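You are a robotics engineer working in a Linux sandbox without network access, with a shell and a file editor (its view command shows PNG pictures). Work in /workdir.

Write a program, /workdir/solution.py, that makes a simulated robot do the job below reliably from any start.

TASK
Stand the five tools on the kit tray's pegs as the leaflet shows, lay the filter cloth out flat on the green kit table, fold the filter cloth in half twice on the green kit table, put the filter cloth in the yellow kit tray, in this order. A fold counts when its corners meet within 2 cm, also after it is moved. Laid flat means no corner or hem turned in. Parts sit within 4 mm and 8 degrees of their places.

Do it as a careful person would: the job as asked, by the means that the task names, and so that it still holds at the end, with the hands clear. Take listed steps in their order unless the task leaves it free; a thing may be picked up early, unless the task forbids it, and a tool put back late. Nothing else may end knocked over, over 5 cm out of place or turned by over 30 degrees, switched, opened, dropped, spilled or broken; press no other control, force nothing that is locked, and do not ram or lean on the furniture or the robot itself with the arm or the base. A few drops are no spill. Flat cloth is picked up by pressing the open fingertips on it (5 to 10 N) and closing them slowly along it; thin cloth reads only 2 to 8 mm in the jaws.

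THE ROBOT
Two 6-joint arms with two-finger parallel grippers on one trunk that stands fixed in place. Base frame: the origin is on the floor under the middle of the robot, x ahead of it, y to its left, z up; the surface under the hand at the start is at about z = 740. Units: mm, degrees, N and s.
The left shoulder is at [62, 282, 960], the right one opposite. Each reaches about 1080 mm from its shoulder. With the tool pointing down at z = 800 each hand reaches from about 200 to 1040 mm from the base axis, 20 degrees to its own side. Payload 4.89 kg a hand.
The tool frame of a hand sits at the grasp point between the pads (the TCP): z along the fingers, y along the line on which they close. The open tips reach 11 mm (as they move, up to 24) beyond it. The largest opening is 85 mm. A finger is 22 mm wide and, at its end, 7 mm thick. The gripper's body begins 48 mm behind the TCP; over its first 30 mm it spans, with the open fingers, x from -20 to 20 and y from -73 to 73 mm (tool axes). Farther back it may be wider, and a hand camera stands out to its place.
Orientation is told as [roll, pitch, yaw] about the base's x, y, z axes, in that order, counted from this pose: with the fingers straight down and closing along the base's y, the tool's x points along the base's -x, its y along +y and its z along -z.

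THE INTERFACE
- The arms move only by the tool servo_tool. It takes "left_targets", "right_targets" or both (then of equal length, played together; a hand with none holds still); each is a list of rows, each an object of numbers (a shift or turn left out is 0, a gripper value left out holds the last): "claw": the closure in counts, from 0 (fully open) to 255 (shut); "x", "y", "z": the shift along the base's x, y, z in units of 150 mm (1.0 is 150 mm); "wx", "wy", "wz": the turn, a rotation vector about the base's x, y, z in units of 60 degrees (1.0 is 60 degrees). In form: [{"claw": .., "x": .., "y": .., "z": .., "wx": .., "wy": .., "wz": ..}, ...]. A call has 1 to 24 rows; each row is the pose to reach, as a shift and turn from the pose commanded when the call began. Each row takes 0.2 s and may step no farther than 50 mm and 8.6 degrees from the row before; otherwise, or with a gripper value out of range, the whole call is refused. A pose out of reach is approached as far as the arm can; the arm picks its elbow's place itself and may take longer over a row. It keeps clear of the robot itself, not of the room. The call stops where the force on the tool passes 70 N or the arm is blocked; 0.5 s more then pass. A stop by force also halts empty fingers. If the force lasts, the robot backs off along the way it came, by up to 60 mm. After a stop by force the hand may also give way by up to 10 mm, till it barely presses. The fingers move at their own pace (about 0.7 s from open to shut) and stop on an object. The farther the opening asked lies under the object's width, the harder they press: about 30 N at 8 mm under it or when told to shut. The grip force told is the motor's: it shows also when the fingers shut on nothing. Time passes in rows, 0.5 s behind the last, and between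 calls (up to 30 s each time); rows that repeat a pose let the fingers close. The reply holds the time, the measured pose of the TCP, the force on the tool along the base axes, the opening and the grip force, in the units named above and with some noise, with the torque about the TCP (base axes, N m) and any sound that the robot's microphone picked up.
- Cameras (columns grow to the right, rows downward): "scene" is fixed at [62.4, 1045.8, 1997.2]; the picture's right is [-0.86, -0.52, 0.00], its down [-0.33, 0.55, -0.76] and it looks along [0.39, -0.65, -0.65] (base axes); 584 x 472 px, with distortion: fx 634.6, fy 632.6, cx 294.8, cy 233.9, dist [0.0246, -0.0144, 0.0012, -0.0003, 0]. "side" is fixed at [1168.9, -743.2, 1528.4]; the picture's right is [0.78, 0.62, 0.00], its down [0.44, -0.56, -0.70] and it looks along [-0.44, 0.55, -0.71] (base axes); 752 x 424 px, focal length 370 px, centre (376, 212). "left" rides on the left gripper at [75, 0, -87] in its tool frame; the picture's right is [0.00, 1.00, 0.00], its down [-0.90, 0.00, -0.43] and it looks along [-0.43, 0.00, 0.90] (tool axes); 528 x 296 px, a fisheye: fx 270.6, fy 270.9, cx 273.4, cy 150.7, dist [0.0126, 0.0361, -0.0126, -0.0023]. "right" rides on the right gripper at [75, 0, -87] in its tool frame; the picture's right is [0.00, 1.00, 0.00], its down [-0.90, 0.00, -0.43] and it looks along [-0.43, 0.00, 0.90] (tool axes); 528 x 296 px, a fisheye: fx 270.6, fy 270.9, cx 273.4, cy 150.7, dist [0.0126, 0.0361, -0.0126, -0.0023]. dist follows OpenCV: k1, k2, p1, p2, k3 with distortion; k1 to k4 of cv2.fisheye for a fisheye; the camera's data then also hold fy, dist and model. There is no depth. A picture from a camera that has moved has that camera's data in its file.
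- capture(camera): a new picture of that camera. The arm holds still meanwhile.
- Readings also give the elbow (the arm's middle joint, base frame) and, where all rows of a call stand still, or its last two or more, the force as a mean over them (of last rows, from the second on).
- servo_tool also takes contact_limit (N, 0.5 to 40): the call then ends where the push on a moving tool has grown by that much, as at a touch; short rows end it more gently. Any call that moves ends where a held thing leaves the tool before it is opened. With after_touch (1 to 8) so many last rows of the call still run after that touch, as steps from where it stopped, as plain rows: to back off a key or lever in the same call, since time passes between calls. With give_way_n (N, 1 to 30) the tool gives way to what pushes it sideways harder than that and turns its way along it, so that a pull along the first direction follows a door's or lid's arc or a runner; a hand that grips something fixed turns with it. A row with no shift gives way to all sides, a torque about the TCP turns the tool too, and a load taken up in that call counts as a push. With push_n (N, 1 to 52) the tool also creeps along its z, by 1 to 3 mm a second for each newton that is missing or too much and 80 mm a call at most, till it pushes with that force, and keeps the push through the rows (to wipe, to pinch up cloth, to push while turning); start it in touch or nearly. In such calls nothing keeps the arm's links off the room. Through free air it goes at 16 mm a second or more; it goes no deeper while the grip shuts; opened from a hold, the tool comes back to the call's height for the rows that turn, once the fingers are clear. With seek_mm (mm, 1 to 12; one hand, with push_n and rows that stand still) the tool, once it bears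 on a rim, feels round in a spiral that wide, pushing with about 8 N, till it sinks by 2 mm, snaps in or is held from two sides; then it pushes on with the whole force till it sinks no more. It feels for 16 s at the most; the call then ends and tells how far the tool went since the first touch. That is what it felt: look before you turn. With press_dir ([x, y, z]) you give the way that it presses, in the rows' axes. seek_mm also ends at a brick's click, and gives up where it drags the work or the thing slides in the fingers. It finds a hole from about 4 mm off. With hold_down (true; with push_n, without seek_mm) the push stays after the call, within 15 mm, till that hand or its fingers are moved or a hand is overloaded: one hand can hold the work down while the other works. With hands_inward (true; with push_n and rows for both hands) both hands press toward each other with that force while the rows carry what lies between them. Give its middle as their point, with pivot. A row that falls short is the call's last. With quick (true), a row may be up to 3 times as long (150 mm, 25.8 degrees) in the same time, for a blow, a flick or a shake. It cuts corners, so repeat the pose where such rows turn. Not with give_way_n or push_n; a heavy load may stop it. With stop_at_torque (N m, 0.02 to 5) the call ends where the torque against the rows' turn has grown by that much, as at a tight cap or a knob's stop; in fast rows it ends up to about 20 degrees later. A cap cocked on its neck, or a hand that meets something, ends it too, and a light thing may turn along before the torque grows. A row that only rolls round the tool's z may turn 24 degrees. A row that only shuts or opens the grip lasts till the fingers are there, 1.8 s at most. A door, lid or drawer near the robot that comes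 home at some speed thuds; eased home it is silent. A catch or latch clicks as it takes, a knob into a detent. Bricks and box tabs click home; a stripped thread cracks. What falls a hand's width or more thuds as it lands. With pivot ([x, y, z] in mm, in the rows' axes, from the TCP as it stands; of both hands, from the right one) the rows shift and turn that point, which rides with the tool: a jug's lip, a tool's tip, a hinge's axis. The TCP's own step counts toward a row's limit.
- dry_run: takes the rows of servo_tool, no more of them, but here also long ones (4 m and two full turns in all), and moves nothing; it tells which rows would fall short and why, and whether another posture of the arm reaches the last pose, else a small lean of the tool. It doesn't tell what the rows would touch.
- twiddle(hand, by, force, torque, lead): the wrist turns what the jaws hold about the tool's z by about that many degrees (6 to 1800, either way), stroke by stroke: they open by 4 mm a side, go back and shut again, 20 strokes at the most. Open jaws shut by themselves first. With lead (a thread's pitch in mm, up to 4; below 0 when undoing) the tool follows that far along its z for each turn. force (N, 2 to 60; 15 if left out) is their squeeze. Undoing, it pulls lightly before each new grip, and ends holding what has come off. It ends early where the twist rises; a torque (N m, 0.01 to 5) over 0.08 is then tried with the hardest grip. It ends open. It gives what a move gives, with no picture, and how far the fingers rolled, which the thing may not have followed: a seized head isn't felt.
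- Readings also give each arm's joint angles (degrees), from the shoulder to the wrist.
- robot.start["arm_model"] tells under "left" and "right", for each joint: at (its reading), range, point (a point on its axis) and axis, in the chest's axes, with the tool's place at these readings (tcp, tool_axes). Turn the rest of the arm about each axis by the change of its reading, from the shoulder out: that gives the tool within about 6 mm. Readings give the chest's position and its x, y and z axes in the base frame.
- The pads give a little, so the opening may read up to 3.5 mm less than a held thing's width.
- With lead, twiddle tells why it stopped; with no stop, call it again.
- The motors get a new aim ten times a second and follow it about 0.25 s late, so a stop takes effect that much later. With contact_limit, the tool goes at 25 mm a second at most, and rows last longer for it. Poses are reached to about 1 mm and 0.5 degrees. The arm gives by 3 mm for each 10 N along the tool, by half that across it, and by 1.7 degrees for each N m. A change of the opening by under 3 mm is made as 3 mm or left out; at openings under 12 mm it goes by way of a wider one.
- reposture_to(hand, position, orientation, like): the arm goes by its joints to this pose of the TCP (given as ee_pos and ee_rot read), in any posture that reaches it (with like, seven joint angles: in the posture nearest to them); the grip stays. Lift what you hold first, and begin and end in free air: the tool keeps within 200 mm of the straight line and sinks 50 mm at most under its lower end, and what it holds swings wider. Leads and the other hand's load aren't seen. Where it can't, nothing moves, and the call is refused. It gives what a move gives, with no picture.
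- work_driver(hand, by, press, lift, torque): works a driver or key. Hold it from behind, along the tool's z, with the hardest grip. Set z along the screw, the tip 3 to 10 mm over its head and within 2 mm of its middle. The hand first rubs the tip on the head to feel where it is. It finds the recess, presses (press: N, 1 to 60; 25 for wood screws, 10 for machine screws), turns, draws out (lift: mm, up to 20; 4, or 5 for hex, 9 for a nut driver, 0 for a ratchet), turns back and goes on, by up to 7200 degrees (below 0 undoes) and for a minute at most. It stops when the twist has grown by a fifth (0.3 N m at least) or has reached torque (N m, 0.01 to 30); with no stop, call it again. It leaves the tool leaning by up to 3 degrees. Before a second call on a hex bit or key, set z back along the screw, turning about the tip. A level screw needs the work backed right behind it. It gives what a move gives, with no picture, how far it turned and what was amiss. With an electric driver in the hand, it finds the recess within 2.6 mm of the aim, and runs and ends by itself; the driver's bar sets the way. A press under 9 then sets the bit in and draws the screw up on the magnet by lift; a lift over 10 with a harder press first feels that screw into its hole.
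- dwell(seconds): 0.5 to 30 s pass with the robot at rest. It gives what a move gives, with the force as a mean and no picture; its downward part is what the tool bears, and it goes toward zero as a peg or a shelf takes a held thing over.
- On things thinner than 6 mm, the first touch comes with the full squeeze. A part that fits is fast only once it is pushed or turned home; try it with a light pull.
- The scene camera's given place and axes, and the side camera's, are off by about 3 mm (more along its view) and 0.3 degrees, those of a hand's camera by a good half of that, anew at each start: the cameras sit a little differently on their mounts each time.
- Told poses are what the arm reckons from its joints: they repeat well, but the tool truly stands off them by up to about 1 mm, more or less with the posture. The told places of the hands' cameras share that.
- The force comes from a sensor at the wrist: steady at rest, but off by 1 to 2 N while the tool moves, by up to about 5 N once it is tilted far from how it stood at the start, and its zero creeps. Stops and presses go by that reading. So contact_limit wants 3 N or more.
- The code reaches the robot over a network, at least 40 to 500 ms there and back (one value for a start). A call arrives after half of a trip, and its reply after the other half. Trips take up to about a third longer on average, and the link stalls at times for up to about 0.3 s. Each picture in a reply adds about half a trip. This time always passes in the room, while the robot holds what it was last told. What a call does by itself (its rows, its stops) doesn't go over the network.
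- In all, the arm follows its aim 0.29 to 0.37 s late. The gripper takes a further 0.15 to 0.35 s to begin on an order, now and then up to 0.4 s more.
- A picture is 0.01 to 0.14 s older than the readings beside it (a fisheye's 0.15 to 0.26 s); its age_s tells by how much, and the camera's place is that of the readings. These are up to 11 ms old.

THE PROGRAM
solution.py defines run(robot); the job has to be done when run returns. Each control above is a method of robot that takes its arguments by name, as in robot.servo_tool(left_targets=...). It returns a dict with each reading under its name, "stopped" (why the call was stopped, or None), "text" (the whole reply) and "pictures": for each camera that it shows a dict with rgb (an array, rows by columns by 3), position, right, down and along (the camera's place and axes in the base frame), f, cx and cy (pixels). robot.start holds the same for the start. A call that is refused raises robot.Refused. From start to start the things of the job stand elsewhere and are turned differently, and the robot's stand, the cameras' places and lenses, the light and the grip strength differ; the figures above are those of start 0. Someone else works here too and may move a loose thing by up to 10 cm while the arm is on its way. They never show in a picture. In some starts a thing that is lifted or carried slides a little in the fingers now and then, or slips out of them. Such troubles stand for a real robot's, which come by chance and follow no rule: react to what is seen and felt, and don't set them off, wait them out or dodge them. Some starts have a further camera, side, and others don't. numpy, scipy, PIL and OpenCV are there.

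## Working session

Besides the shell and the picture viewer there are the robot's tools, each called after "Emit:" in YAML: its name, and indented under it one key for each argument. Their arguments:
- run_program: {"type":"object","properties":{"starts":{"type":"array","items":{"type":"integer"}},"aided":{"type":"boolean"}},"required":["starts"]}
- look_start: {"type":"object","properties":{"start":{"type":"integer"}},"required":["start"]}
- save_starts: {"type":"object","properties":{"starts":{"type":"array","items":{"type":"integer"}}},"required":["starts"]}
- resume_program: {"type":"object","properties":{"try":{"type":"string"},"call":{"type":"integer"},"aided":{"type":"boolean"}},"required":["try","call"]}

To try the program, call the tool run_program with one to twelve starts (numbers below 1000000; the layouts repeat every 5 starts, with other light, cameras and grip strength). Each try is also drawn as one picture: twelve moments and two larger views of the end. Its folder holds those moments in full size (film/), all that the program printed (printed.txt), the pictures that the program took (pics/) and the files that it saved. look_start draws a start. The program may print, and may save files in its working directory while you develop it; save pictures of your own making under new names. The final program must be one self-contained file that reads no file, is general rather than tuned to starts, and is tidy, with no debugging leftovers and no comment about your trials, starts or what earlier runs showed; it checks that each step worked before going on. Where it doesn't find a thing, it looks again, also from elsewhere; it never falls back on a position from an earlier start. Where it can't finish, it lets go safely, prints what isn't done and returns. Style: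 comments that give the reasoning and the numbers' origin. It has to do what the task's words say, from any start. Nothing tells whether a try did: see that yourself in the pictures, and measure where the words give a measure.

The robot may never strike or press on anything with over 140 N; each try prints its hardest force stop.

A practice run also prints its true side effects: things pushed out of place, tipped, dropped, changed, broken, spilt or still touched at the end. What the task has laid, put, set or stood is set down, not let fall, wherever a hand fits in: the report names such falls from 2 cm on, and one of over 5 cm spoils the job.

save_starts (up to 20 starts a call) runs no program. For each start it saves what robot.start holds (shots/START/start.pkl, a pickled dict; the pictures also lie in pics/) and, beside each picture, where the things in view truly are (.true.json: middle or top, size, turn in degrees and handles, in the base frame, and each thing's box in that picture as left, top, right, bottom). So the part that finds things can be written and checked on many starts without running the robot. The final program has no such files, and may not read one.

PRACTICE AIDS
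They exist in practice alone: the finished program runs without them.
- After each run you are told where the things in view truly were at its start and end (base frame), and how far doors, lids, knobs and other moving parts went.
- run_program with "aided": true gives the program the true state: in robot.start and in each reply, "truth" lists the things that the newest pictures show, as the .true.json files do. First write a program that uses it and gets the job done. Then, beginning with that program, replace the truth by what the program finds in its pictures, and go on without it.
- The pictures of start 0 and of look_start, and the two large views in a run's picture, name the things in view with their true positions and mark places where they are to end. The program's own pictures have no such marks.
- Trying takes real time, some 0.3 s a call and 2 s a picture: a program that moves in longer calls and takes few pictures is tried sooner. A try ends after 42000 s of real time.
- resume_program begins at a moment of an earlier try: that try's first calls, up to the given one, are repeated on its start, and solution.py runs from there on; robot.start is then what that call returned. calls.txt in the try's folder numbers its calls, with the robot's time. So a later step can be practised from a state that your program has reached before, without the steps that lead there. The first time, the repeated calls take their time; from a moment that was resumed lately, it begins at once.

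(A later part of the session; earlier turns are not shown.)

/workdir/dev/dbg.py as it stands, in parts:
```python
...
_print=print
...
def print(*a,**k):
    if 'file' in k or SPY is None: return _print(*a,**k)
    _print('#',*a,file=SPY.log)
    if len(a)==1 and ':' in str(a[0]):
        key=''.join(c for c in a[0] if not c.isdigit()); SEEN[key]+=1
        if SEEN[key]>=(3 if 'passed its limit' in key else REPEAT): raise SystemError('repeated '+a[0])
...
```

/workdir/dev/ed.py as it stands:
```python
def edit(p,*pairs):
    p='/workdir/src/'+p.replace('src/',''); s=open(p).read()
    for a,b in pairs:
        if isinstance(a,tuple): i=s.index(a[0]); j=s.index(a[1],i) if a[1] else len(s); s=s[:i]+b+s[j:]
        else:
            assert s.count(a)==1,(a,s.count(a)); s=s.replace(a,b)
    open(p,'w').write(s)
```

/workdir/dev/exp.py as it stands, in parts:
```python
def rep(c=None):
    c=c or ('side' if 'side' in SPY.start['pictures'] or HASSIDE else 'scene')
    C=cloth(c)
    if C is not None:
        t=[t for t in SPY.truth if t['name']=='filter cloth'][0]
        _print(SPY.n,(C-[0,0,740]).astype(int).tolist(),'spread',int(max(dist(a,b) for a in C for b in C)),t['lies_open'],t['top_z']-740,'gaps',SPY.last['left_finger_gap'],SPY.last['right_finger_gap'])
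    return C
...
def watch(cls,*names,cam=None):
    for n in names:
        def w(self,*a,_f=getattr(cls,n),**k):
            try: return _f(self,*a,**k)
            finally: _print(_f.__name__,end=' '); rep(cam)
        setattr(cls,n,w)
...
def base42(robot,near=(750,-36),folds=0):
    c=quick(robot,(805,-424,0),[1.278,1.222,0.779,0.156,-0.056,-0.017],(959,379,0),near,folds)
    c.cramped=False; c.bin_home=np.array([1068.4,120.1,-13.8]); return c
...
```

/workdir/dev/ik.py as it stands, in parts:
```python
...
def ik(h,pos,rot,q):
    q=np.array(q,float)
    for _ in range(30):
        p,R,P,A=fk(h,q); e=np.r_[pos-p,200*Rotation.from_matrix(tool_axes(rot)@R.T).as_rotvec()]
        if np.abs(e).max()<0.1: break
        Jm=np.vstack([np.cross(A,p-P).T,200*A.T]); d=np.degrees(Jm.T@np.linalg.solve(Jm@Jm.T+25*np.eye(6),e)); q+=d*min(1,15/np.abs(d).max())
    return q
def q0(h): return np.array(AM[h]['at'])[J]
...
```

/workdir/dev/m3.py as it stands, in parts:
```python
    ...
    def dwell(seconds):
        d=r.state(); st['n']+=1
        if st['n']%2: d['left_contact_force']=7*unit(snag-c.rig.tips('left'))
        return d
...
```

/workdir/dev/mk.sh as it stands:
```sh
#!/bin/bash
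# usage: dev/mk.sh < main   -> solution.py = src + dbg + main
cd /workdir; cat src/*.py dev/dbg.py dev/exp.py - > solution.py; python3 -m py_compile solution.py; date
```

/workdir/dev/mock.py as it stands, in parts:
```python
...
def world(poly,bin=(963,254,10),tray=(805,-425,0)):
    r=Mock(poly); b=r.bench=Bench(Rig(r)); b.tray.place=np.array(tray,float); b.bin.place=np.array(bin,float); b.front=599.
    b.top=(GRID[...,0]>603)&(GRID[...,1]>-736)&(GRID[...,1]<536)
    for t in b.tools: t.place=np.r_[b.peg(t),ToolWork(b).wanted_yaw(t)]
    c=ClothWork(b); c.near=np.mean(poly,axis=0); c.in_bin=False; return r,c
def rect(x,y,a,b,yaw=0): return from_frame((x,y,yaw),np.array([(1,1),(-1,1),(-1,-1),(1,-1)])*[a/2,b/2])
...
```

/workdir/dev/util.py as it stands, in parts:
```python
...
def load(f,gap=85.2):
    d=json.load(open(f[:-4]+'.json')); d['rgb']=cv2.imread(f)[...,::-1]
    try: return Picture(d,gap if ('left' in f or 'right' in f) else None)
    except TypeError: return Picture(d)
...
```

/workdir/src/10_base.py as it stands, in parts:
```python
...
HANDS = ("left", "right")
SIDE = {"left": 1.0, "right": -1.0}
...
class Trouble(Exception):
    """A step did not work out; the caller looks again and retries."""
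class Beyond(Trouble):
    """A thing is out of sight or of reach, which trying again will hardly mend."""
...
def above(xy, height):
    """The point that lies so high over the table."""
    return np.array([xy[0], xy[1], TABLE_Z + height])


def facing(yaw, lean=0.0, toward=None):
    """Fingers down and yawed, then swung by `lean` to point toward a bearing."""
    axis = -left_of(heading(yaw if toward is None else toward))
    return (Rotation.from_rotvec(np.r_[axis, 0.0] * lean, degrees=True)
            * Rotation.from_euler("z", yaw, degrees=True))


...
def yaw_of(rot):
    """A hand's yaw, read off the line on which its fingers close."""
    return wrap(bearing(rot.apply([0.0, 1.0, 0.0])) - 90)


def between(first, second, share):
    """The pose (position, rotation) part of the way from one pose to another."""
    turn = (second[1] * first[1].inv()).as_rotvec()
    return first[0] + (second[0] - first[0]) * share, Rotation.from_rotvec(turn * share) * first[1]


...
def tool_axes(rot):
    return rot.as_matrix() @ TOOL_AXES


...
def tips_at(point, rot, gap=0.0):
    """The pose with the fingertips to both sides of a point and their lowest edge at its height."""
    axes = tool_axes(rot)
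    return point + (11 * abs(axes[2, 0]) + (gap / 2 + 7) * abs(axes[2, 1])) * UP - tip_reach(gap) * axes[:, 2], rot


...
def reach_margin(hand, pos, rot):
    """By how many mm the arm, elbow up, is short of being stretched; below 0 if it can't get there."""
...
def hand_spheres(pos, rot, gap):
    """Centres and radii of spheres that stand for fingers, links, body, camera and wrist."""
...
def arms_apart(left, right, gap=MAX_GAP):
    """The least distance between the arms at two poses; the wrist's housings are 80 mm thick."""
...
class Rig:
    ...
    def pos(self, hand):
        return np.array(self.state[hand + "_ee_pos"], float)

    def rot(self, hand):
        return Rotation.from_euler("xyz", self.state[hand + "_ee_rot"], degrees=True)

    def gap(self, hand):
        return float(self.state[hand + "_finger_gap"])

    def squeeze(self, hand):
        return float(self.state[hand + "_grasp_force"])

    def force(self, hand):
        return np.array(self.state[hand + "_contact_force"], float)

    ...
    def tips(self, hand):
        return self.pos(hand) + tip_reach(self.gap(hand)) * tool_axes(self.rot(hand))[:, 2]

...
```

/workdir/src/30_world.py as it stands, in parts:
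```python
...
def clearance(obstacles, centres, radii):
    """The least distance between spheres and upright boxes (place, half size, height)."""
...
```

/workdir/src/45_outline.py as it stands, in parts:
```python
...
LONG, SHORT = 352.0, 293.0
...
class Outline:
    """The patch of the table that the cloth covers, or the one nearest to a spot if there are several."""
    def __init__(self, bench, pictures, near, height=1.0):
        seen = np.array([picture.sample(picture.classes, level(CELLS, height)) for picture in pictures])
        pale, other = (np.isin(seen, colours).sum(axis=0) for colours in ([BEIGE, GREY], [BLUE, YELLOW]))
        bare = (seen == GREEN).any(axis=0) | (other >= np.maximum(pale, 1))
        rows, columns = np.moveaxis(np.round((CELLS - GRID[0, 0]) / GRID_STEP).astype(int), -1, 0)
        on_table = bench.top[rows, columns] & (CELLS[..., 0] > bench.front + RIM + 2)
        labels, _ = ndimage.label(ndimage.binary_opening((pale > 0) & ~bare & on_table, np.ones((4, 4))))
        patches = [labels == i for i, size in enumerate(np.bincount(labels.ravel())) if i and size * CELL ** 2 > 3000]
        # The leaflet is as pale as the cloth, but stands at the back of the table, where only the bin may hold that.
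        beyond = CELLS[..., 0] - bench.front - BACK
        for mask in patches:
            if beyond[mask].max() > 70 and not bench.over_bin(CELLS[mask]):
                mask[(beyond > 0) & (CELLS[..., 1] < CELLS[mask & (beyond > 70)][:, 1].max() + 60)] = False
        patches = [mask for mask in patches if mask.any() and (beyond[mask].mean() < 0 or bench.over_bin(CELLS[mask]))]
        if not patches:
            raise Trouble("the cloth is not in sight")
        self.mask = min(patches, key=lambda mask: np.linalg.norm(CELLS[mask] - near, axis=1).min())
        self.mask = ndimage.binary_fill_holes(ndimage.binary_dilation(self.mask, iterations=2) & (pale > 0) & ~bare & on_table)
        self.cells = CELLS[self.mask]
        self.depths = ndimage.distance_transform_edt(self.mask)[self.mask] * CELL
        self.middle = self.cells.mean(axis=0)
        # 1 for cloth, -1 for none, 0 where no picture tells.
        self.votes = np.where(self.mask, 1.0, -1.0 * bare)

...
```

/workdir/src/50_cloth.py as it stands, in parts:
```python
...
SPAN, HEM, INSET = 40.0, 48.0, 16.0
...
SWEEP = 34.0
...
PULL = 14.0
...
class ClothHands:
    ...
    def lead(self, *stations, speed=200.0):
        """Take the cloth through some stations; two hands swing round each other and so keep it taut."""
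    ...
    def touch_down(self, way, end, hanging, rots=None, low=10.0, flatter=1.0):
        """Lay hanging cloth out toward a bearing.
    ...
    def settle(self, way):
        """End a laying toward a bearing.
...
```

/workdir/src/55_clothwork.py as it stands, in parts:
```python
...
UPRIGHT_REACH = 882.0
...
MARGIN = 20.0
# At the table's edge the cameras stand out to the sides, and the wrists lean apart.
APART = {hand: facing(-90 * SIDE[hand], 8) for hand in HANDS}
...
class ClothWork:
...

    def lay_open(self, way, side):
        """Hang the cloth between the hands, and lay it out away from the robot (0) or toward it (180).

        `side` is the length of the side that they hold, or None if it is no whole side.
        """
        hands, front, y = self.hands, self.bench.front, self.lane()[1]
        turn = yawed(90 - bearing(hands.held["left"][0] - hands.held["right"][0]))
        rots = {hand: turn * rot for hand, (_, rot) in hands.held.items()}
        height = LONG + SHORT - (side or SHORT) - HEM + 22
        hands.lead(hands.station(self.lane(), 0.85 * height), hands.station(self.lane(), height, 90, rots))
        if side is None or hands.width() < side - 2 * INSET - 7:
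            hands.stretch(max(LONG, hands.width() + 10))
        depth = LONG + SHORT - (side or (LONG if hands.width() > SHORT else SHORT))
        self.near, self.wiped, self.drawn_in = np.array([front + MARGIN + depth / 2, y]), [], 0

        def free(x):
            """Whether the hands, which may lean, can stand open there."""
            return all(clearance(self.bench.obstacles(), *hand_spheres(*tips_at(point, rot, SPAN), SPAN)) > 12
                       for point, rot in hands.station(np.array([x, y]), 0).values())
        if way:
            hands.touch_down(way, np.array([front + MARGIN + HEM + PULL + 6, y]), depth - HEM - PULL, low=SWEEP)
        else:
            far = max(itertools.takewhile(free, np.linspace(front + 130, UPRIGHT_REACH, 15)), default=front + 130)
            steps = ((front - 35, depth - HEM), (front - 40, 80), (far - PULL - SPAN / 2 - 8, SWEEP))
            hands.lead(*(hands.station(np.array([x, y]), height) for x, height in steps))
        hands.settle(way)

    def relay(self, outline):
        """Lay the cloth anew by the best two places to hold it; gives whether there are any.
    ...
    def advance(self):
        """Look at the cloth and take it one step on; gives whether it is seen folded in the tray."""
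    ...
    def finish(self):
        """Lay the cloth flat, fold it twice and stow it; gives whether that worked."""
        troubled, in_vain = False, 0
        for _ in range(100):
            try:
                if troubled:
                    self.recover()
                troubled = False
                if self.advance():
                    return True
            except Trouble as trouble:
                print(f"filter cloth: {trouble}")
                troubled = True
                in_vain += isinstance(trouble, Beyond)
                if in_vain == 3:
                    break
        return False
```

View /workdir/tmp/a.png

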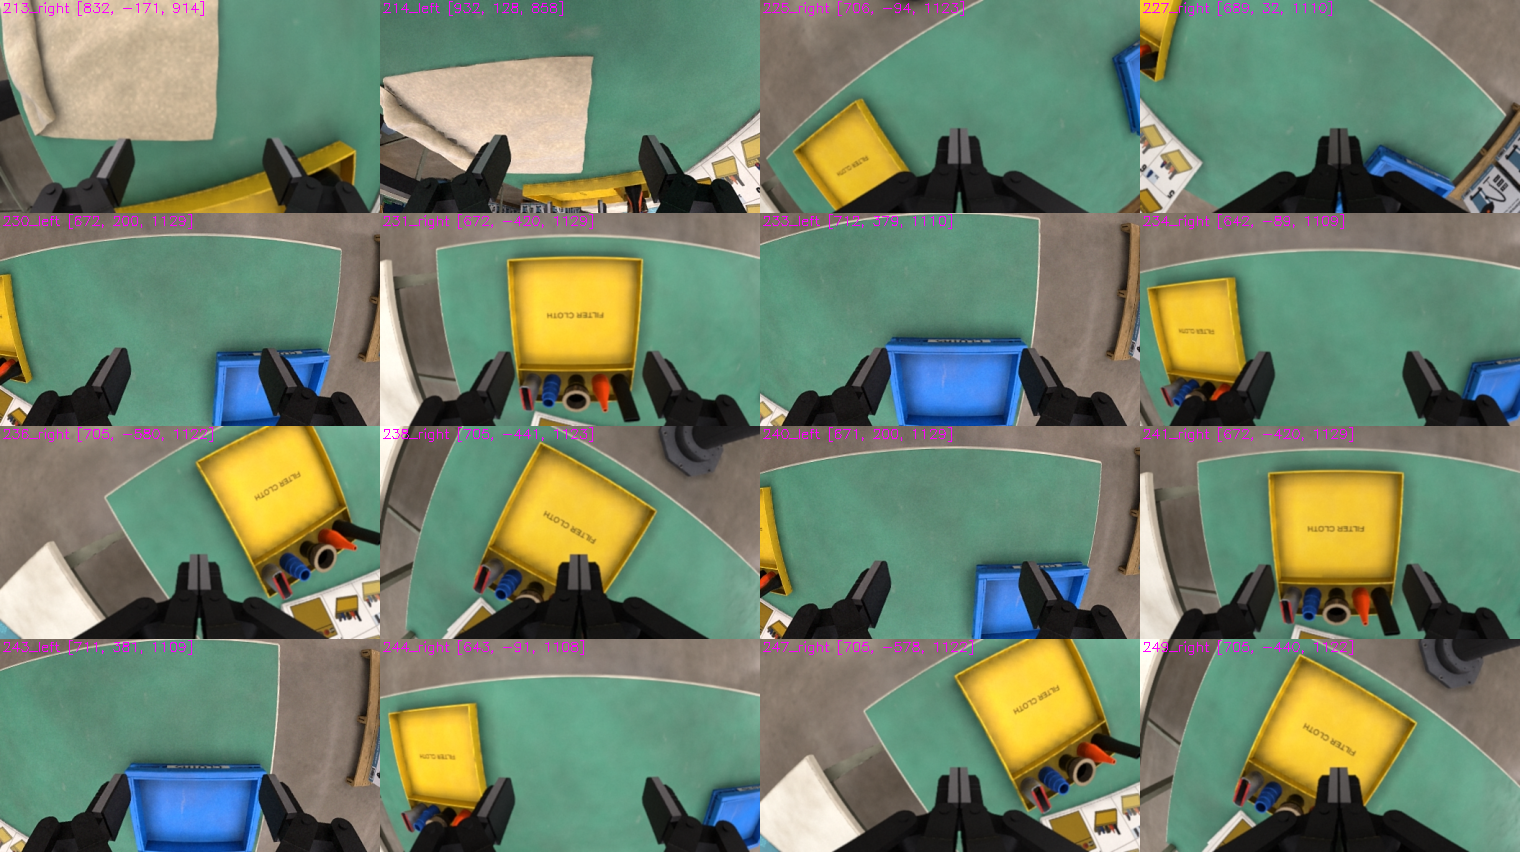

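```bash
cd /workdir/dev; cat m5.py; cat exp.py | head -80; cat mock.py 2>/dev/null | head -60
```

```text
from mock import *
bin=(960,380,0)
for name,poly,folds,after,op in (('over long',rect(829,-3,293,352,-8),0,(293,352),'turn_over'),('over short',rect(800,-30,352,293,5),0,(352,293),'turn_over'),
   ('fold y',rect(790,-20,293,352,-8),0,(293,352),'fold'),('fold x',rect(800,-20,352,293,-8),0,(352,293),'fold'),('fold 45',rect(840,-20,352,293,40),0,(352,293),'fold'),
   ('fold2',rect(838,-6,176,293,2),1,(293,176),'fold'),('fold2b',rect(793,23,146,352,-2),1,(352,146),'fold'),('stow',rect(793,-65,146,176,-2),2,(146,176),'stow'),('stowb',rect(837,-80,176,146,-2),2,(176,146),'stow')):
    r,c=world(poly,bin); c.folds=folds; c.cramped=False; print('==',name)
    def f(*a,rise=c.hands.rise): r.poly=rect(599-26+after[0]/2,-153+after[1]/2,*after); rise(*a)
    c.hands.rise=f
    try: getattr(c,op)(c.overview())
    except Trouble as e: print('TROUBLE',e)
    print('t',int(r.t))

def rep(c=None):
    c=c or ('side' if 'side' in SPY.start['pictures'] or HASSIDE else 'scene')
    C=cloth(c)
    if C is not None:
        t=[t for t in SPY.truth if t['name']=='filter cloth'][0]
        _print(SPY.n,(C-[0,0,740]).astype(int).tolist(),'spread',int(max(dist(a,b) for a in C for b in C)),t['lies_open'],t['top_z']-740,'gaps',SPY.last['left_finger_gap'],SPY.last['right_finger_gap'])
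    return C
HASSIDE=False
def watch(cls,*names,cam=None):
    for n in names:
        def w(self,*a,_f=getattr(cls,n),**k):
            try: return _f(self,*a,**k)
            finally: _print(_f.__name__,end=' '); rep(cam)
        setattr(cls,n,w)
def quick(robot,tray,mount,bin,near,folds):
    rig,b=setup(robot,tray,mount,False); b.bin.place=np.array(bin,float); b.front=599.
    b.top=(GRID[...,0]>603)&(GRID[...,1]>-736)&(GRID[...,1]<536)
    for t in b.tools: t.place=np.r_[b.peg(t),ToolWork(b).wanted_yaw(t)]
    c=ClothWork(b); c.near=np.array(near,float); c.in_bin=False; c.folds=folds; return c
def snap(rig,side=False):
    for h in HANDS: rig.picture(h)
    if side: rep()
def base42(robot,near=(750,-36),folds=0):
    c=quick(robot,(805,-424,0),[1.278,1.222,0.779,0.156,-0.056,-0.017],(959,379,0),near,folds)
    c.cramped=False; c.bin_home=np.array([1068.4,120.1,-13.8]); return c
def closeup(c,p,yaws=(0,90,-90),hand=None,h=35):
    p=np.array(p[:2],float); hand=hand or ('left' if p[1]>-40 else 'right')
    for yaw in yaws:
        pos=above(p+35*heading(yaw),h+15); c.bench.travel_alone(hand,pos,within_reach(hand,pos,facing(yaw))); c.rig.picture(hand)
def base22(robot,near=(829,-3),folds=0):
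    c=quick(robot,(805,-424,0),[-0.929,0.431,-0.069,0.14,-0.073,-0.04],(959,382,0),near,folds)
    c.cramped=False; c.bin_home=np.array([990.4,159.7,26.6]); return c
def look(c):
    o=c.overview(); return o,c.folds_seen(o)
def ear(at=(600,220),note=''):
    C=cloth('scene'); i=int(np.argmin(np.linalg.norm(C[:,:2]-at,axis=1))); k=(C[i-1]+C[(i+1)%4]-C[(i+2)%4])
    print(note,'ear',C[i]-[0,0,740],'inward %.0f'%(dist(k[:2],C[i,:2])),'home',k[:2]); return C[i],k[:2]
def lows(c,k,yaws,hand='left'):
    for y in yaws:
        c.bench.travel({hand:tips_at(above(k[:2]+30*heading(y),22),facing(y,30),MAX_GAP)},MAX_GAP); c.rig.picture(hand)
def base24(robot,at=(688,211.8)):
    c=quick(robot,(805,-425,0),[-0.219,0.635,1.364,0.126,-0.107,-0.046],(1070,120,-14),(900,0),0); b=c.bench
    b.tools[3].place=np.r_[at,0.]; b.tools[4].place=np.array([746,78,68.]); b.heap=(np.array([935,259,0.]),np.array([65,115.]),90.)
    return b,ToolWork(b)
def tr(*names):
    SPY.capture(camera='scene'); print([(t['name'],t.get('centre'),t.get('tilt')) for t in SPY.truth if any(n in t['name'] for n in names)])
def base18(robot,near=(798,-15),folds=0):
    c=quick(robot,(805,-425,0),[0.261,-0.429,5.942,0.138,-0.062,-0.026],(959,397,0),near,folds)
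    c.cramped=False; c.bin_home=np.array([928.8,171.9,0]); return c
# kinematic mock: cloth is a flat polygon drawn on a green table; catches typos and reach problems
from util import *
import util
from ik import ik,q0,slack,links
G=Rig.__init__.__globals__
class Mock:
    class Refused(Exception): pass
    def __init__(s,poly):
        s.poly=np.array(poly,float); s.p={h:(PARKED[h][0].copy(),facing(0)) for h in HANDS}; s.g={h:85. for h in HANDS}; s.start=s.state(); s.t=0; s.bench=None; s.v=False; s.q={h:ik(h,*s.p[h],q0(h)) for h in HANDS}
    def state(s):
        d={'stopped':None}
        for h in HANDS: d.update({h+'_ee_pos':s.p[h][0],h+'_ee_rot':s.p[h][1].as_euler('xyz',degrees=True),h+'_finger_gap':max(s.g[h],3.5),h+'_contact_force':[0,0,0],h+'_grasp_force':20*(s.g[h]<4)})
        return d
    def servo_tool(s,**k):
        import sys
        f=sys._getframe(1); n=[]
        while f:
            if f.f_code.co_name not in('play','follow','move','shift'): n.append(f.f_code.co_name)
            f=f.f_back
        P={}
        for h in HANDS:
            o,r=s.p[h]; P[h]=[]
            for row in k.get(h+'_targets',[]):
                q=(o+150*np.array([row[a] for a in 'xyz']),Rotation.from_rotvec([60*row['w'+a] for a in 'xyz'],degrees=True)*r)
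                assert dist(q[0],s.p[h][0])<50.01 and np.degrees((q[1]*s.p[h][1].inv()).magnitude())<8.61,n
                s.p[h]=q; s.g[h]=85.2*(1-row['claw']/255) if 'claw' in row else s.g[h]; P[h].append((*q,s.g[h]))
            if P[h]:
                m=min(reach_margin(h,*q[:2]) for q in P[h]); c=min(clearance(s.bench.obstacles(),*hand_spheres(*q)) for q in P[h])
                if m<0 or c<3 or s.v: print('  ',n[:2],h,'margin %.0f clear %.0f'%(m,c),s.p[h][0]-[0,0,740],s.p[h][1].as_euler('xyz',degrees=True))
        N=max(map(len,P.values())); s.t+=0.2*N+1
        dm=999; sl={h:np.full(6,999.) for h in HANDS}; low=999
        for i in range(N):
            B=[]
            for h in HANDS:
                pose=P[h][i] if P[h] else (*s.p[h],s.g[h]); s.q[h]=ik(h,*pose[:2],s.q[h]); sl[h]=np.minimum(sl[h],slack(h,s.q[h]))
                (a,ra),(b,rb)=hand_spheres(*pose),links(h,s.q[h]); k=ra<44; B.append((np.vstack([a[k],b]),np.r_[ra[k],rb])); low=min(low,clearance(s.bench.obstacles()+[((999,0,0),np.array([400.,1000]),0)],b,rb))
            (a,ra),(b,rb)=B; dm=min(dm,(np.linalg.norm(a[:,None]-b,axis=-1)-ra[:,None]-rb).min())
        if s.v or dm<25 or low<20 or min(map(min,sl.values()))<4: print('       arms apart %d links clear %d'%(dm,low),*['%s j%d %d'%(h,sl[h].argmin()+1,sl[h].min()) for h in HANDS],n[:2],*[s.q[h].astype(int) for h in HANDS])
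        return s.state()
    def capture(s,camera):
        pos,rot=s.p[camera]; A=tool_axes(rot); ax=CAMERA_AXES@A.T
        d=dict(rgb=np.zeros((296,528,3),np.uint8),position=pos+A@CAMERA_IN_TOOL,right=ax[0],down=ax[1],along=ax[2],f=270.,cx=273,cy=150,dist=[0,0,0,0],model='fisheye')
        p=Picture(d,0); xy=p.on_level(np.stack(np.meshgrid(np.arange(528),np.arange(296)),-1),0); im=d['rgb']; im[:]=(130,120,110); im[xy[...,0]>603]=TABLE_RGB
        m=cv2.fillPoly(np.zeros((2000,2000),np.uint8),[np.round(s.poly+[0,1000]).astype(np.int32)],1); ij=np.clip(np.round(xy+[0,1000]),0,1999).astype(int)
        for b,c in((s.bench.tray,(240,200,40)),(s.bench.bin,(20,90,200))):
            for h in (0,b.height/2,b.height): im[box_distance(b.place,b.half,p.on_level(np.stack(np.meshgrid(np.arange(528),np.arange(296)),-1),h))<0]=c
        im[m[ij[...,1],ij[...,0]]>0]=(210,195,170)
        return {'pictures':{camera:d}}
def world(poly,bin=(963,254,10),tray=(805,-425,0)):
    r=Mock(poly); b=r.bench=Bench(Rig(r)); b.tray.place=np.array(tray,float); b.bin.place=np.array(bin,float); b.front=599.
    b.top=(GRID[...,0]>603)&(GRID[...,1]>-736)&(GRID[...,1]<536)
    for t in b.tools: t.place=np.r_[b.peg(t),ToolWork(b).wanted_yaw(t)]
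    c=ClothWork(b); c.near=np.mean(poly,axis=0); c.in_bin=False; return r,c
def rect(x,y,a,b,yaw=0): return from_frame((x,y,yaw),np.array([(1,1),(-1,1),(-1,-1),(1,-1)])*[a/2,b/2])
if __name__=='__main__':
  for bin in ((963,254,10),(932,172,1)):
    for name,poly,folds in (('dogear',[(788+175,-150+146-30),(788+175-30,-150+146),*rect(788,-150,349,291)[1:]],0),('over',rect(750,-130,349,291,8),0),('half',rect(740,100,160,340,10),0),('tri',[(620,0),(640,380),(800,150)],0),
        ('flat',rect(788,-150,349,291),0),('flat2',rect(759,-105,291,349),0),('once',rect(764,-150,172,292),1),('once2',rect(760,-110,292,172),1),('twice',rect(692,-120,143,172),2)):
        r,c=world(poly,bin); c.folds=folds; print('==',name)
        if folds==1:
```

```bash
cd /workdir/dev; cat > /tmp/r1.py <<'E'
from mock import *
r,c=world(rect(760,-30,250,290),(959,385,0),(805,-424.5,0)); c.bench.front=602.5; c.cramped=False
P=[load('/workdir/runs/093_start34/pics/%d_right.png'%n,0.) for n in (209,211)]
o=Outline(c.bench,P,np.array([760,-30.]))
print(len(o.cells)*4/LONG/SHORT,[(t.point,int(t.way),int(t.flaw)) for t in o.tips])
r.poly=cv2.convexHull(o.cells.astype(np.float32))[:,0]
r.v=True
for tried in ([180.],[0.]):
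    c.tried=tried; c.hands.held={}; print('=====',tried); c.relay(o)
E
python3 - < /tmp/r1.py | grep -v "arms apart"
```

```text
0.7043127520943221 [(array([ 624.8, -184.5]), -147, 210), (array([ 826.2, -246. ]), -62, 115), (array([919.8,  32.8]), 27, 61), (array([662.5, 110. ]), 114, 149)]
===== [180.0]
plans (351, [919, 32], [825, -246], 1, 0, 293.0) (979, [661, 109], [919, 32], 1, 0, None) (1667, [623, -181], [826, -245], -1, 180, None) (1700, [919, 32], [826, -246], 0, 0, None)
   ['travel', 'take_corners'] left margin 14 clear 98 [897.1  22.3  75.2] [   4.    -4.5 -107.8]
   ['travel', 'take_corners'] right margin 218 clear 34 [ 812.3 -230.    75.3] [  -0.    36.  -108.5]
right corner [ 825.5 -246.2] -63 112 -> [ 826. -247.] -63 120
left corner [919.8  32.8] 27 60 -> [920.5  33.5] 27 67
   ['pinch', 'take_corners'] left margin 7 clear 131 [889.4  28.2  27. ] [  -0.    -4.  -107.5]
   ['pinch', 'take_corners'] right margin 231 clear 25 [ 800.4 -235.4   28.5] [  -0.    36.  -108.5]
   ['press', 'pinch'] left margin 10 clear 126 [870.4  34.2  27. ] [  -0.    -4.  -107.5]
   ['press', 'pinch'] right margin 232 clear 25 [ 781.4 -229.    28.5] [  -0.    36.  -108.5]
   ['lead', 'lay_open'] left margin 45 clear 140 [702.5 109.5 350.4] [  0.   -4.  -88.9]
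   ['lead', 'lay_open'] right margin 186 clear 61 [ 702.5 -169.2  351.6] [  0.   36.  -89.9]
   ['lead', 'lay_open'] left margin 111 clear 98 [818.6 109.5  58.4] [  0.   -4.  -88.9]
   ['lead', 'lay_open'] right margin 161 clear 61 [ 818.7 -169.2   59.6] [  0.   36.  -89.9]
   ['lead', 'settle'] left margin 100 clear 70 [832.6 109.5  28.4] [  0.   -4.  -88.9]
   ['lead', 'settle'] right margin 148 clear 37 [ 832.7 -169.2   29.6] [  0.   36.  -89.9]
   ['press', 'unpinch'] left margin 74 clear 68 [860.6 110.   28.4] [  0.   -4.  -88.9]
   ['press', 'unpinch'] right margin 120 clear 16 [ 860.7 -169.2   29.6] [  0.   36.  -89.9]
   ['rise', 'unpinch'] left margin 68 clear 92 [860.6 110.   83.4] [  0.   -4.  -88.9]
   ['rise', 'unpinch'] right margin 117 clear 32 [ 860.7 -169.2   84.6] [  0.   36.  -89.9]
===== [0.0]
plans (779, [919, 32], [825, -246], 1, 0, 293.0) (1078, [661, 109], [919, 32], 1, 0, None) (1456, [643, 101], [625, -185], -1, 180, 293.0) (1562, [623, -181], [826, -245], -1, 180, None)
   ['travel', 'take_corners'] left margin 14 clear 124 [897.1  22.3  75.2] [   4.    -4.5 -107.8]
   ['travel', 'take_corners'] right margin 143 clear 34 [ 812.3 -230.    75.3] [   0.    36.  -108.5]
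right corner [ 825.5 -246.2] -63 112 -> [ 826. -247.] -63 120
left corner [919.8  32.8] 27 60 -> [920.5  33.5] 27 67
   ['pinch', 'take_corners'] left margin 7 clear 131 [889.4  28.2  27. ] [   0.    -4.  -107.5]
   ['pinch', 'take_corners'] right margin 231 clear 25 [ 800.4 -235.4   28.5] [   0.    36.  -108.5]
   ['press', 'pinch'] left margin 10 clear 126 [870.4  34.2  27. ] [   0.    -4.  -107.5]
   ['press', 'pinch'] right margin 232 clear 25 [ 781.4 -229.    28.5] [   0.    36.  -108.5]
   ['lead', 'lay_open'] left margin 45 clear 140 [702.5 109.5 350.4] [ -0.   -4.  -88.9]
   ['lead', 'lay_open'] right margin 186 clear 61 [ 702.5 -169.2  351.6] [  0.   36.  -89.9]
   ['lead', 'lay_open'] left margin 111 clear 98 [818.6 109.5  58.4] [  0.   -4.  -88.9]
   ['lead', 'lay_open'] right margin 161 clear 61 [ 818.7 -169.2   59.6] [  0.   36.  -89.9]
   ['lead', 'settle'] left margin 100 clear 70 [832.6 109.5  28.4] [  0.   -4.  -88.9]
   ['lead', 'settle'] right margin 148 clear 37 [ 832.7 -169.2   29.6] [  0.   36.  -89.9]
   ['press', 'unpinch'] left margin 74 clear 68 [860.6 110.   28.4] [  0.   -4.  -88.9]
   ['press', 'unpinch'] right margin 120 clear 16 [ 860.7 -169.2   29.6] [  0.   36.  -89.9]
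   ['rise', 'unpinch'] left margin 68 clear 92 [860.6 110.   83.4] [  0.   -4.  -88.9]
   ['rise', 'unpinch'] right margin 117 clear 32 [ 860.7 -169.2   84.6] [  0.   36.  -89.9]
```

```bash
cd /workdir; dev/mk.sh <<'E'
HASSIDE=True
def run(robot):
    c=base42(robot); rig=c.rig; h=c.hands; c.bench.front=602.5
    for k in HANDS: _print(k,rig.pos(k),robot.start[k+'_ee_rot'],rig.gap(k),rig.squeeze(k),rig.force(k))
    rep('side'); rep('scene')
    for k in HANDS:
        p=rig.tips(k); h.held[k]=(above(p,SWEEP),rig.rot(k)); h.outer[k]=np.sign(tool_axes(rig.rot(k))[0,1])
    watch(ClothHands,'lead','press','rise',cam='side')
    h.settle(0)
    for i in range(4):
        robot.dwell(seconds=2); rep('side')
E
```

```text
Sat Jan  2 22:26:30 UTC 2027
```

Emit:
resume_program:
  try: "093_start34"
  call: 180
  aided: true

```text
start 34: the program ran to its end; ended at 507 s after 16 calls; force stops 0; side effects: wk bin was pushed out of place; picture: runs/094_start34/film.png
truly, at the start (base frame, mm): crevice tool middle [817.0, 353.0, 807.0], turned -112.0 degrees; blower cone middle [734.0, 161.0, 792.0], turned -83.0 degrees; dusting brush middle [802.0, 238.0, 778.0], turned -73.0 degrees; stepped adaptor middle [644.0, 212.0, 781.0], turned -99.0 degrees; upholstery tool middle [746.0, 78.0, 777.0], turned -112.0 degrees; filter cloth middle [935.0, 259.0, 762.0], its own corners [[880.0, 209.0, 741.0], [946.0, 144.0, 741.0], [991.0, 259.0, 791.0], [870.0, 377.0, 748.0]], 20% lying open; green kit table top [965.0, -100.0, 740.0], turned -90.0 degrees; yellow kit tray top [762.0, -425.0, 744.0], turned -90.0 degrees; kit tray middle [805.0, -425.0, 755.0], turned -90.0 degrees
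truly, at the end (base frame, mm): crevice tool middle [918.0, -324.0, 811.0], turned -90.0 degrees; blower cone middle [918.0, -368.0, 796.0], turned -47.0 degrees; dusting brush middle [919.0, -422.0, 782.0], turned -54.0 degrees; stepped adaptor middle [918.0, -477.0, 785.0], turned -89.0 degrees; upholstery tool middle [918.0, -522.0, 781.0], turned -88.0 degrees; filter cloth middle [679.0, -32.0, 720.0], its own corners [[835.0, 119.0, 741.0], [836.0, -175.0, 741.0], [601.0, -174.0, 632.0], [602.0, 111.0, 625.0]], 70% lying open; green kit table top [965.0, -100.0, 740.0], turned -90.0 degrees; yellow kit tray top [763.0, -424.0, 744.0], turned -90.0 degrees; kit tray middle [805.0, -424.0, 755.0], turned -90.0 degrees; cloth bin middle [959.0, 382.0, 762.0], turned -90.0 degrees; tool kit leaflet middle [1173.0, -359.0, 873.0], turned -108.0 degrees
left [776.3 117.8 800.3] [0.1, -27.9, -90.0] 2.3 32.7 [-0.2  0.4 -0.2]
right [ 776.4 -162.3  798.9] [0.0, 12.0, -90.1] 2.3 35.5 [-0.1  0.   0.3]
1 [[785, 119, 24], [786, -169, 23], [598, -165, -128], [604, 119, -126]] spread 372 0.57 50.0 gaps 2.3 2.3
2 [[784, 119, 24], [786, -169, 23], [594, -166, -128], [596, 119, -126]] spread 375 0.58 50.0 gaps 2.3 2.3
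lead 4 [[803, 119, 1], [804, -170, 1], [600, -194, -85], [601, 92, -117]] spread 382 0.62 28.0 gaps 2.3 2.3
press 6 [[835, 119, 1], [838, -174, 1], [601, -178, -101], [601, 108, -116]] spread 391 0.71 12.0 gaps 55.9 55.9
rise 8 [[835, 119, 1], [836, -175, 1], [603, -173, -107], [604, 111, -115]] spread 388 0.69 8.0 gaps 55.5 55.5
9 [[835, 119, 1], [836, -175, 1], [601, -174, -108], [602, 111, -115]] spread 390 0.7 8.0 gaps 55.5 55.5
10 [[835, 119, 1], [836, -175, 1], [601, -174, -108], [602, 111, -115]] spread 390 0.7 8.0 gaps 55.5 55.5
11 [[835, 119, 1], [836, -175, 1], [601, -174, -108], [602, 111, -115]] spread 390 0.7 8.0 gaps 55.5 55.5
12 [[835, 119, 1], [836, -175, 1], [601, -174, -108], [602, 111, -115]] spread 390 0.7 8.0 gaps 55.5 55.5
```

```bash
cd /workdir/dev; cat > /tmp/e2.py <<'E'
from ed import edit
edit('55_clothwork.py',
('''    def lay_open(self, way, side):
''','''    def runway(self, y, wanted):
        """How far ahead the holding hands can stand open on the table, and at which y and with which rotations.

        Hands that lean toward the tray or the bin go aside or more upright, as far as it takes to reach the `wanted` x.
        """
        hands, obstacles, options = self.hands, self.bench.obstacles(), []
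        for righted, aside in itertools.product((0, 0.5, 1), (y, y - 25, y + 25)):
            rots = {hand: between((point, rot), (point, facing(yaw_of(rot))), righted)[1] for hand, (point, rot) in hands.held.items()}
            far = self.bench.front
            for x in np.linspace(far + 130, UPRIGHT_REACH, 15):
                station = hands.station(np.array([x, aside]), 0, rots=rots)
                poses = {hand: tips_at(point, rot, SPAN) for hand, (point, rot) in station.items()}
                if arms_apart(**poses) < 12 or min(clearance(obstacles, *hand_spheres(*pose, SPAN)) for pose in poses.values()) < 12:
                    break
                far = x
            options.append((far, aside, rots))
        return max(options, key=lambda option: min(option[0], wanted))

    def lay_open(self, way, side):
'''),
('''        self.near, self.wiped, self.drawn_in = np.array([front + MARGIN + depth / 2, y]), [], 0

        def free(x):
            """Whether the hands, which may lean, can stand open there."""
            return all(clearance(self.bench.obstacles(), *hand_spheres(*tips_at(point, rot, SPAN), SPAN)) > 12
                       for point, rot in hands.station(np.array([x, y]), 0).values())
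        if way:
''','''        self.near, self.wiped, self.drawn_in = np.array([front + MARGIN + depth / 2, y]), [], 0
        # The hem ends up some 28 mm beyond the open hands.
        least = front + depth - 28 - MOST_OVERHANG
        far, aside, rots = self.runway(y, least + 20)
        print("runway", way, far, least, aside - y)  # DBG
        way = way if far > least else 180
        if way:
'''),
('''            far = max(itertools.takewhile(free, np.linspace(front + 130, UPRIGHT_REACH, 15)), default=front + 130)
''',''),
('''            hands.lead(*(hands.station(np.array([x, y]), height) for x, height in steps))
''','''            hands.lead(*(hands.station(np.array([x, aside]), height, rots=rots) for x, height in steps))
'''),
('''# At the table's edge the cameras''','''# Cloth of which a third hangs over that edge may slide off the table; this is less than a quarter.
MOST_OVERHANG = 80.0
# At the table's edge the cameras'''),
('''                if self.advance():
                    return True
''','''                if self.advance():
                    return True
                in_vain = 0
'''),
('''                if in_vain == 3:
''','''                if in_vain == 4:
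'''))
edit('45_outline.py',('raise Trouble("the cloth is not in sight")','raise Beyond("the cloth is not in sight")'))
E
python3 - < /tmp/e2.py; cat > /tmp/r2.py <<'E'
from mock import *
import time
for ll,lr,bin,side in ((-28,12,(959,382,0),293.),(-36,36,(959,382,0),293.),(36,-36,(959,382,0),293.),(-28,12,(959,382,0),352.),(0,0,(930,170,0),293.),(0,0,(959,382,0),293.),(-4,36,(959,382,0),293.)):
  for yl,yr in ((-90,-90),(90,-90),(-90,90)):
    r,c=world(rect(760,-30,250,290),bin,(805,-424.5,0)); c.bench.front=602.5; c.cramped=False
    w=side/2-7
    c.hands.held={'left':(above((800,-22+w),3),facing(yl,-ll)),'right':(above((800,-22-w),3),facing(yr,-lr))}; c.hands.outer={'left':np.sign(-yl),'right':np.sign(-yr)}
    for h in HANDS:
        r.p[h]=c.rig.aim[h]=tips_at(*c.hands.held[h]); r.g[h]=0; r.q[h]=ik(h,*r.p[h],q0(h))
    print('==',ll,lr,yl,yr,bin,side,end=' '); t=time.time()
    try: c.lay_open(0,side)
    except Trouble as e: print('T',e)
    print('      ',[(r.p[h][0][:2].round(),r.p[h][1].as_euler('xyz',degrees=True).round()) for h in HANDS])
E
python3 - < /tmp/r2.py | cut -c1-170
```

```text
== -28 12 -90 -90 (959, 382, 0) 293.0 runway 0 882.0 846.5 -25.0
       [(array([882., 100.]), array([ -0., -28., -90.])), (array([ 882., -195.]), array([  0.,  12., -90.]))]
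== -28 12 90 -90 (959, 382, 0) 293.0 runway 0 882.0 846.5 0.0
   ['press', 'unpinch'] left margin -4 clear 124 [882.  103.1  30. ] [  0. -28.  90.]
       arms apart 61 links clear 69 left j3 -2 right j3 49 ['press', 'unpinch'] [ 19  86   1  78 116 111] [  4  62  51 114  78  94]
       [(array([882., 103.]), array([ -4., -26.,  92.])), (array([ 882., -170.]), array([  0.,  12., -90.]))]
== -28 12 -90 90 (959, 382, 0) 293.0 runway 0 882.0 846.5 -25.0
       [(array([882., 100.]), array([ -0., -28., -90.])), (array([ 882., -185.]), array([-0., 12., 90.]))]
== -36 36 -90 -90 (959, 382, 0) 293.0 runway 0 882.0 846.5 0.0
       [(array([882., 122.]), array([ -0., -18., -90.])), (array([ 882., -172.]), array([  0.,  18., -90.]))]
== -36 36 90 -90 (959, 382, 0) 293.0 runway 0 882.0 846.5 25.0
   ['press', 'unpinch'] left margin -8 clear 100 [882.  125.3  29.6] [  0. -36.  90.]
       arms apart 75 links clear 19 left j3 -8 right j2 49 ['press', 'unpinch'] [ 19  91  -6  70 123 113] [  0  62  56 118  53  89]
       arms apart 80 links clear 35 left j3 -21 right j2 51 ['rise', 'unpinch'] [ 19  93 -19  66 123 113] [  0  58  55 113  53  89]
       [(array([882., 125.]), array([ -7., -34.,  94.])), (array([ 882., -154.]), array([  0.,  36., -90.]))]
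== -36 36 -90 90 (959, 382, 0) 293.0 runway 0 882.0 846.5 0.0
       [(array([882., 122.]), array([ -0., -18., -90.])), (array([ 882., -157.]), array([-0., 18., 90.]))]
== 36 -36 -90 -90 (959, 382, 0) 293.0        arms apart -83 links clear 109 left j3 36 right j5 46 ['lead', 'lay_open'] [ 25  44  38  64 121 -58] [ 22  38  48  71 122 117
runway 0 882.0 846.5 0.0
T the arms would touch each other
       [(array([702., 100.]), array([  0.,  36., -90.])), (array([ 702., -151.]), array([ -0., -36., -90.]))]
== 36 -36 90 -90 (959, 382, 0) 293.0 runway 0 882.0 846.5 0.0
       [(array([882., 128.]), array([-0., 36., 90.])), (array([ 882., -151.]), array([  2., -35., -91.]))]
== 36 -36 -90 90 (959, 382, 0) 293.0 runway 0 882.0 846.5 25.0
       [(array([882., 132.]), array([  0.,  18., -90.])), (array([ 882., -147.]), array([  0., -18.,  90.]))]
== -28 12 -90 -90 (959, 382, 0) 352.0 runway 0 817.9285714285714 787.5 0.0
       [(array([818., 155.]), array([ -0., -28., -90.])), (array([ 818., -199.]), array([  0.,  12., -90.]))]
== -28 12 90 -90 (959, 382, 0) 352.0 runway 0 882.0 787.5 0.0
       [(array([882., 133.]), array([ -2., -27.,  91.])), (array([ 882., -199.]), array([  0.,  12., -90.]))]
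== -28 12 -90 90 (959, 382, 0) 352.0 runway 0 817.9285714285714 787.5 0.0
       [(array([818., 155.]), array([ -0., -28., -90.])), (array([ 818., -189.]), array([-0., 12., 90.]))]
== 0 0 -90 -90 (930, 170, 0) 293.0 runway 0 753.8571428571429 846.5 0.0
       [(array([704.,  48.]), array([ -0.,   0., -90.])), (array([ 704., -231.]), array([  0.,   0., -90.]))]
== 0 0 90 -90 (930, 170, 0) 293.0 runway 0 753.8571428571429 846.5 0.0
       [(array([704.,  48.]), array([ 0.,  0., 90.])), (array([ 704., -231.]), array([  0.,   0., -90.]))]
== 0 0 -90 90 (930, 170, 0) 293.0 runway 0 753.8571428571429 846.5 0.0
       [(array([704.,  48.]), array([ -0.,   0., -90.])), (array([ 704., -231.]), array([ 0.,  0., 90.]))]
== 0 0 -90 -90 (959, 382, 0) 293.0 runway 0 882.0 846.5 0.0
       [(array([882., 114.]), array([  0.,   0., -90.])), (array([ 882., -165.]), array([  0.,   0., -90.]))]
== 0 0 90 -90 (959, 382, 0) 293.0 runway 0 882.0 846.5 0.0
       [(array([882., 114.]), array([ 0.,  0., 90.])), (array([ 882., -165.]), array([  0.,   0., -90.]))]
== 0 0 -90 90 (959, 382, 0) 293.0 runway 0 882.0 846.5 0.0
       [(array([882., 114.]), array([  0.,   0., -90.])), (array([ 882., -165.]), array([ 0.,  0., 90.]))]
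== -4 36 -90 -90 (959, 382, 0) 293.0 runway 0 882.0 846.5 25.0
       arms apart 228 links clear 19 left j3 43 right j2 49 ['press', 'unpinch'] [  8  64  45 110  86 -81] [  0  62  56 118  53  89]
       [(array([882., 141.]), array([  0.,  -4., -90.])), (array([ 882., -154.]), array([  0.,  36., -90.]))]
== -4 36 90 -90 (959, 382, 0) 293.0 runway 0 882.0 846.5 25.0
       arms apart 146 links clear 19 left j3 38 right j2 49 ['press', 'unpinch'] [ 11  66  40 106  93 101] [  0  62  56 118  53  89]
       [(array([882., 138.]), array([ 0., -4., 90.])), (array([ 882., -154.]), array([  0.,  36., -90.]))]
== -4 36 -90 90 (959, 382, 0) 293.0 runway 0 882.0 846.5 0.0
       [(array([882., 116.]), array([  0.,  -4., -90.])), (array([ 882., -151.]), array([-2., 35., 89.]))]
```

```bash
cd /workdir/dev; cat > /tmp/e2.py <<'E'
from ed import edit
edit('55_clothwork.py',
('''                if arms_apart(**poses) < 12 or min(clearance(obstacles, *hand_spheres(*pose, SPAN)) for pose in poses.values()) < 12:
                    break
''','''                if arms_apart(**poses) < 12 or any(clearance(obstacles, *hand_spheres(*pose, SPAN)) < 12
                                                   or reach_margin(hand, *pose) < 3 for hand, pose in poses.items()):
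                    break
'''),
('''        way = way if far > least else 180
        if way:
            hands.touch_down(way, np.array([front + MARGIN + HEM + PULL + 6, y]), depth - HEM - PULL, low=SWEEP)
        else:
            steps = ((front - 35, depth - HEM), (front - 40, 80), (far - PULL - SPAN / 2 - 8, SWEEP))
            hands.lead(*(hands.station(np.array([x, aside]), height, rots=rots) for x, height in steps))
        hands.settle(way)
''','''        if way == 0 and far > least:
            steps = ((front - 35, depth - HEM), (front - 40, 80), (far - PULL - SPAN / 2 - 8, SWEEP))
            hands.lead(*(hands.station(np.array([x, aside]), height, rots=rots) for x, height in steps))
            hands.settle(0)
        else:
            hands.touch_down(180, np.array([front + MARGIN + HEM + PULL + 6, y]), depth - HEM - PULL, low=SWEEP)
            hands.settle(180)
'''),
('''        `side` is the length of the side that they hold, or None if it is no whole side.
''','''        `side` is the length of the side that they hold, or None if it is no whole side.
        Where the hands can't get far enough ahead, it is laid toward the robot in any case.
'''))
E
python3 - < /tmp/e2.py; python3 - < /tmp/r2.py | cut -c1-170; cat > /tmp/r3.py <<'E'
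from mock import *
for y in (0,-22,-50,-92):
  for w in (95,140,169):
    print(y,w,[[int(reach_margin(h,*tips_at(above((882,y+SIDE[h]*w),0),facing(yaw),SPAN))) for yaw in (90,-90,45,-45,135,-135)] for h in HANDS])
E
python3 - < /tmp/r3.py
```

```text
== -28 12 -90 -90 (959, 382, 0) 293.0 runway 0 882.0 846.5 -25.0
       [(array([882., 100.]), array([ -0., -28., -90.])), (array([ 882., -195.]), array([  0.,  12., -90.]))]
== -28 12 90 -90 (959, 382, 0) 293.0 runway 0 871.3214285714286 846.5 0.0
       [(array([871., 103.]), array([ -2., -27.,  91.])), (array([ 871., -170.]), array([  0.,  12., -90.]))]
== -28 12 -90 90 (959, 382, 0) 293.0 runway 0 882.0 846.5 -25.0
       [(array([882., 100.]), array([ -0., -28., -90.])), (array([ 882., -185.]), array([-0., 12., 90.]))]
== -36 36 -90 -90 (959, 382, 0) 293.0 runway 0 882.0 846.5 0.0
       [(array([882., 122.]), array([ -0., -18., -90.])), (array([ 882., -172.]), array([  0.,  18., -90.]))]
== -36 36 90 -90 (959, 382, 0) 293.0 runway 0 882.0 846.5 0.0
       [(array([882., 107.]), array([  0., -18.,  90.])), (array([ 882., -172.]), array([  0.,  18., -90.]))]
== -36 36 -90 90 (959, 382, 0) 293.0 runway 0 882.0 846.5 0.0
       [(array([882., 122.]), array([ -0., -18., -90.])), (array([ 882., -157.]), array([-0., 18., 90.]))]
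== 36 -36 -90 -90 (959, 382, 0) 293.0        arms apart -83 links clear 109 left j3 36 right j5 46 ['lead', 'lay_open'] [ 25  44  38  64 121 -58] [ 22  38  48  71 122 117
runway 0 882.0 846.5 0.0
T the arms would touch each other
       [(array([702., 100.]), array([  0.,  36., -90.])), (array([ 702., -151.]), array([ -0., -36., -90.]))]
== 36 -36 90 -90 (959, 382, 0) 293.0 runway 0 882.0 846.5 0.0
       [(array([882., 128.]), array([-0., 36., 90.])), (array([ 882., -151.]), array([  2., -35., -91.]))]
== 36 -36 -90 90 (959, 382, 0) 293.0 runway 0 882.0 846.5 25.0
       [(array([882., 132.]), array([  0.,  18., -90.])), (array([ 882., -147.]), array([  0., -18.,  90.]))]
== -28 12 -90 -90 (959, 382, 0) 352.0 runway 0 817.9285714285714 787.5 0.0
       [(array([818., 155.]), array([ -0., -28., -90.])), (array([ 818., -199.]), array([  0.,  12., -90.]))]
== -28 12 90 -90 (959, 382, 0) 352.0 runway 0 882.0 787.5 0.0
       [(array([882., 133.]), array([ -2., -27.,  91.])), (array([ 882., -199.]), array([  0.,  12., -90.]))]
== -28 12 -90 90 (959, 382, 0) 352.0 runway 0 817.9285714285714 787.5 0.0
       [(array([818., 155.]), array([ -0., -28., -90.])), (array([ 818., -189.]), array([-0., 12., 90.]))]
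== 0 0 -90 -90 (930, 170, 0) 293.0 runway 0 753.8571428571429 846.5 0.0
       [(array([704.,  48.]), array([ -0.,   0., -90.])), (array([ 704., -231.]), array([  0.,   0., -90.]))]
== 0 0 90 -90 (930, 170, 0) 293.0 runway 0 753.8571428571429 846.5 0.0
       [(array([704.,  48.]), array([ 0.,  0., 90.])), (array([ 704., -231.]), array([  0.,   0., -90.]))]
== 0 0 -90 90 (930, 170, 0) 293.0 runway 0 753.8571428571429 846.5 0.0
       [(array([704.,  48.]), array([ -0.,   0., -90.])), (array([ 704., -231.]), array([ 0.,  0., 90.]))]
== 0 0 -90 -90 (959, 382, 0) 293.0 runway 0 882.0 846.5 0.0
       [(array([882., 114.]), array([  0.,   0., -90.])), (array([ 882., -165.]), array([  0.,   0., -90.]))]
== 0 0 90 -90 (959, 382, 0) 293.0 runway 0 882.0 846.5 0.0
       [(array([882., 114.]), array([ 0.,  0., 90.])), (array([ 882., -165.]), array([  0.,   0., -90.]))]
== 0 0 -90 90 (959, 382, 0) 293.0 runway 0 882.0 846.5 0.0
       [(array([882., 114.]), array([  0.,   0., -90.])), (array([ 882., -165.]), array([ 0.,  0., 90.]))]
== -4 36 -90 -90 (959, 382, 0) 293.0 runway 0 882.0 846.5 25.0
       arms apart 228 links clear 19 left j3 43 right j2 49 ['press', 'unpinch'] [  8  64  45 110  86 -81] [  0  62  56 118  53  89]
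       [(array([882., 141.]), array([  0.,  -4., -90.])), (array([ 882., -154.]), array([  0.,  36., -90.]))]
== -4 36 90 -90 (959, 382, 0) 293.0 runway 0 882.0 846.5 25.0
       arms apart 146 links clear 19 left j3 38 right j2 49 ['press', 'unpinch'] [ 11  66  40 106  93 101] [  0  62  56 118  53  89]
       [(array([882., 138.]), array([ 0., -4., 90.])), (array([ 882., -154.]), array([  0.,  36., -90.]))]
== -4 36 -90 90 (959, 382, 0) 293.0 runway 0 882.0 846.5 0.0
       [(array([882., 116.]), array([  0.,  -4., -90.])), (array([ 882., -151.]), array([-2., 35., 89.]))]
0 95 [[42, 42, 42, 42, 42, 42], [42, 42, 42, 42, 42, 42]]
0 140 [[57, 57, 57, 57, 57, 57], [57, 57, 57, 57, 57, 57]]
0 169 [[66, 66, 66, 66, 66, 66], [66, 66, 66, 66, 66, 66]]
-22 95 [[33, 33, 33, 33, 33, 33], [49, 49, 49, 49, 49, 49]]
-22 140 [[50, 50, 50, 50, 50, 50], [64, 64, 64, 64, 64, 64]]
-22 169 [[59, 59, 59, 59, 59, 59], [72, 72, 72, 72, 72, 72]]
-50 95 [[22, 22, 22, 22, 22, 22], [59, 59, 59, 59, 59, 59]]
-50 140 [[40, 40, 40, 40, 40, 40], [72, 72, 72, 72, 72, 72]]
-50 169 [[50, 50, 50, 50, 50, 50], [80, 80, 80, 80, 80, 80]]
-92 95 [[3, 3, 3, 3, 3, 3], [71, 71, 71, 71, 71, 71]]
-92 140 [[23, 23, 23, 23, 23, 23], [83, 83, 83, 83, 83, 83]]
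-92 169 [[35, 35, 35, 35, 35, 35], [89, 89, 89, 89, 89, 89]]
```

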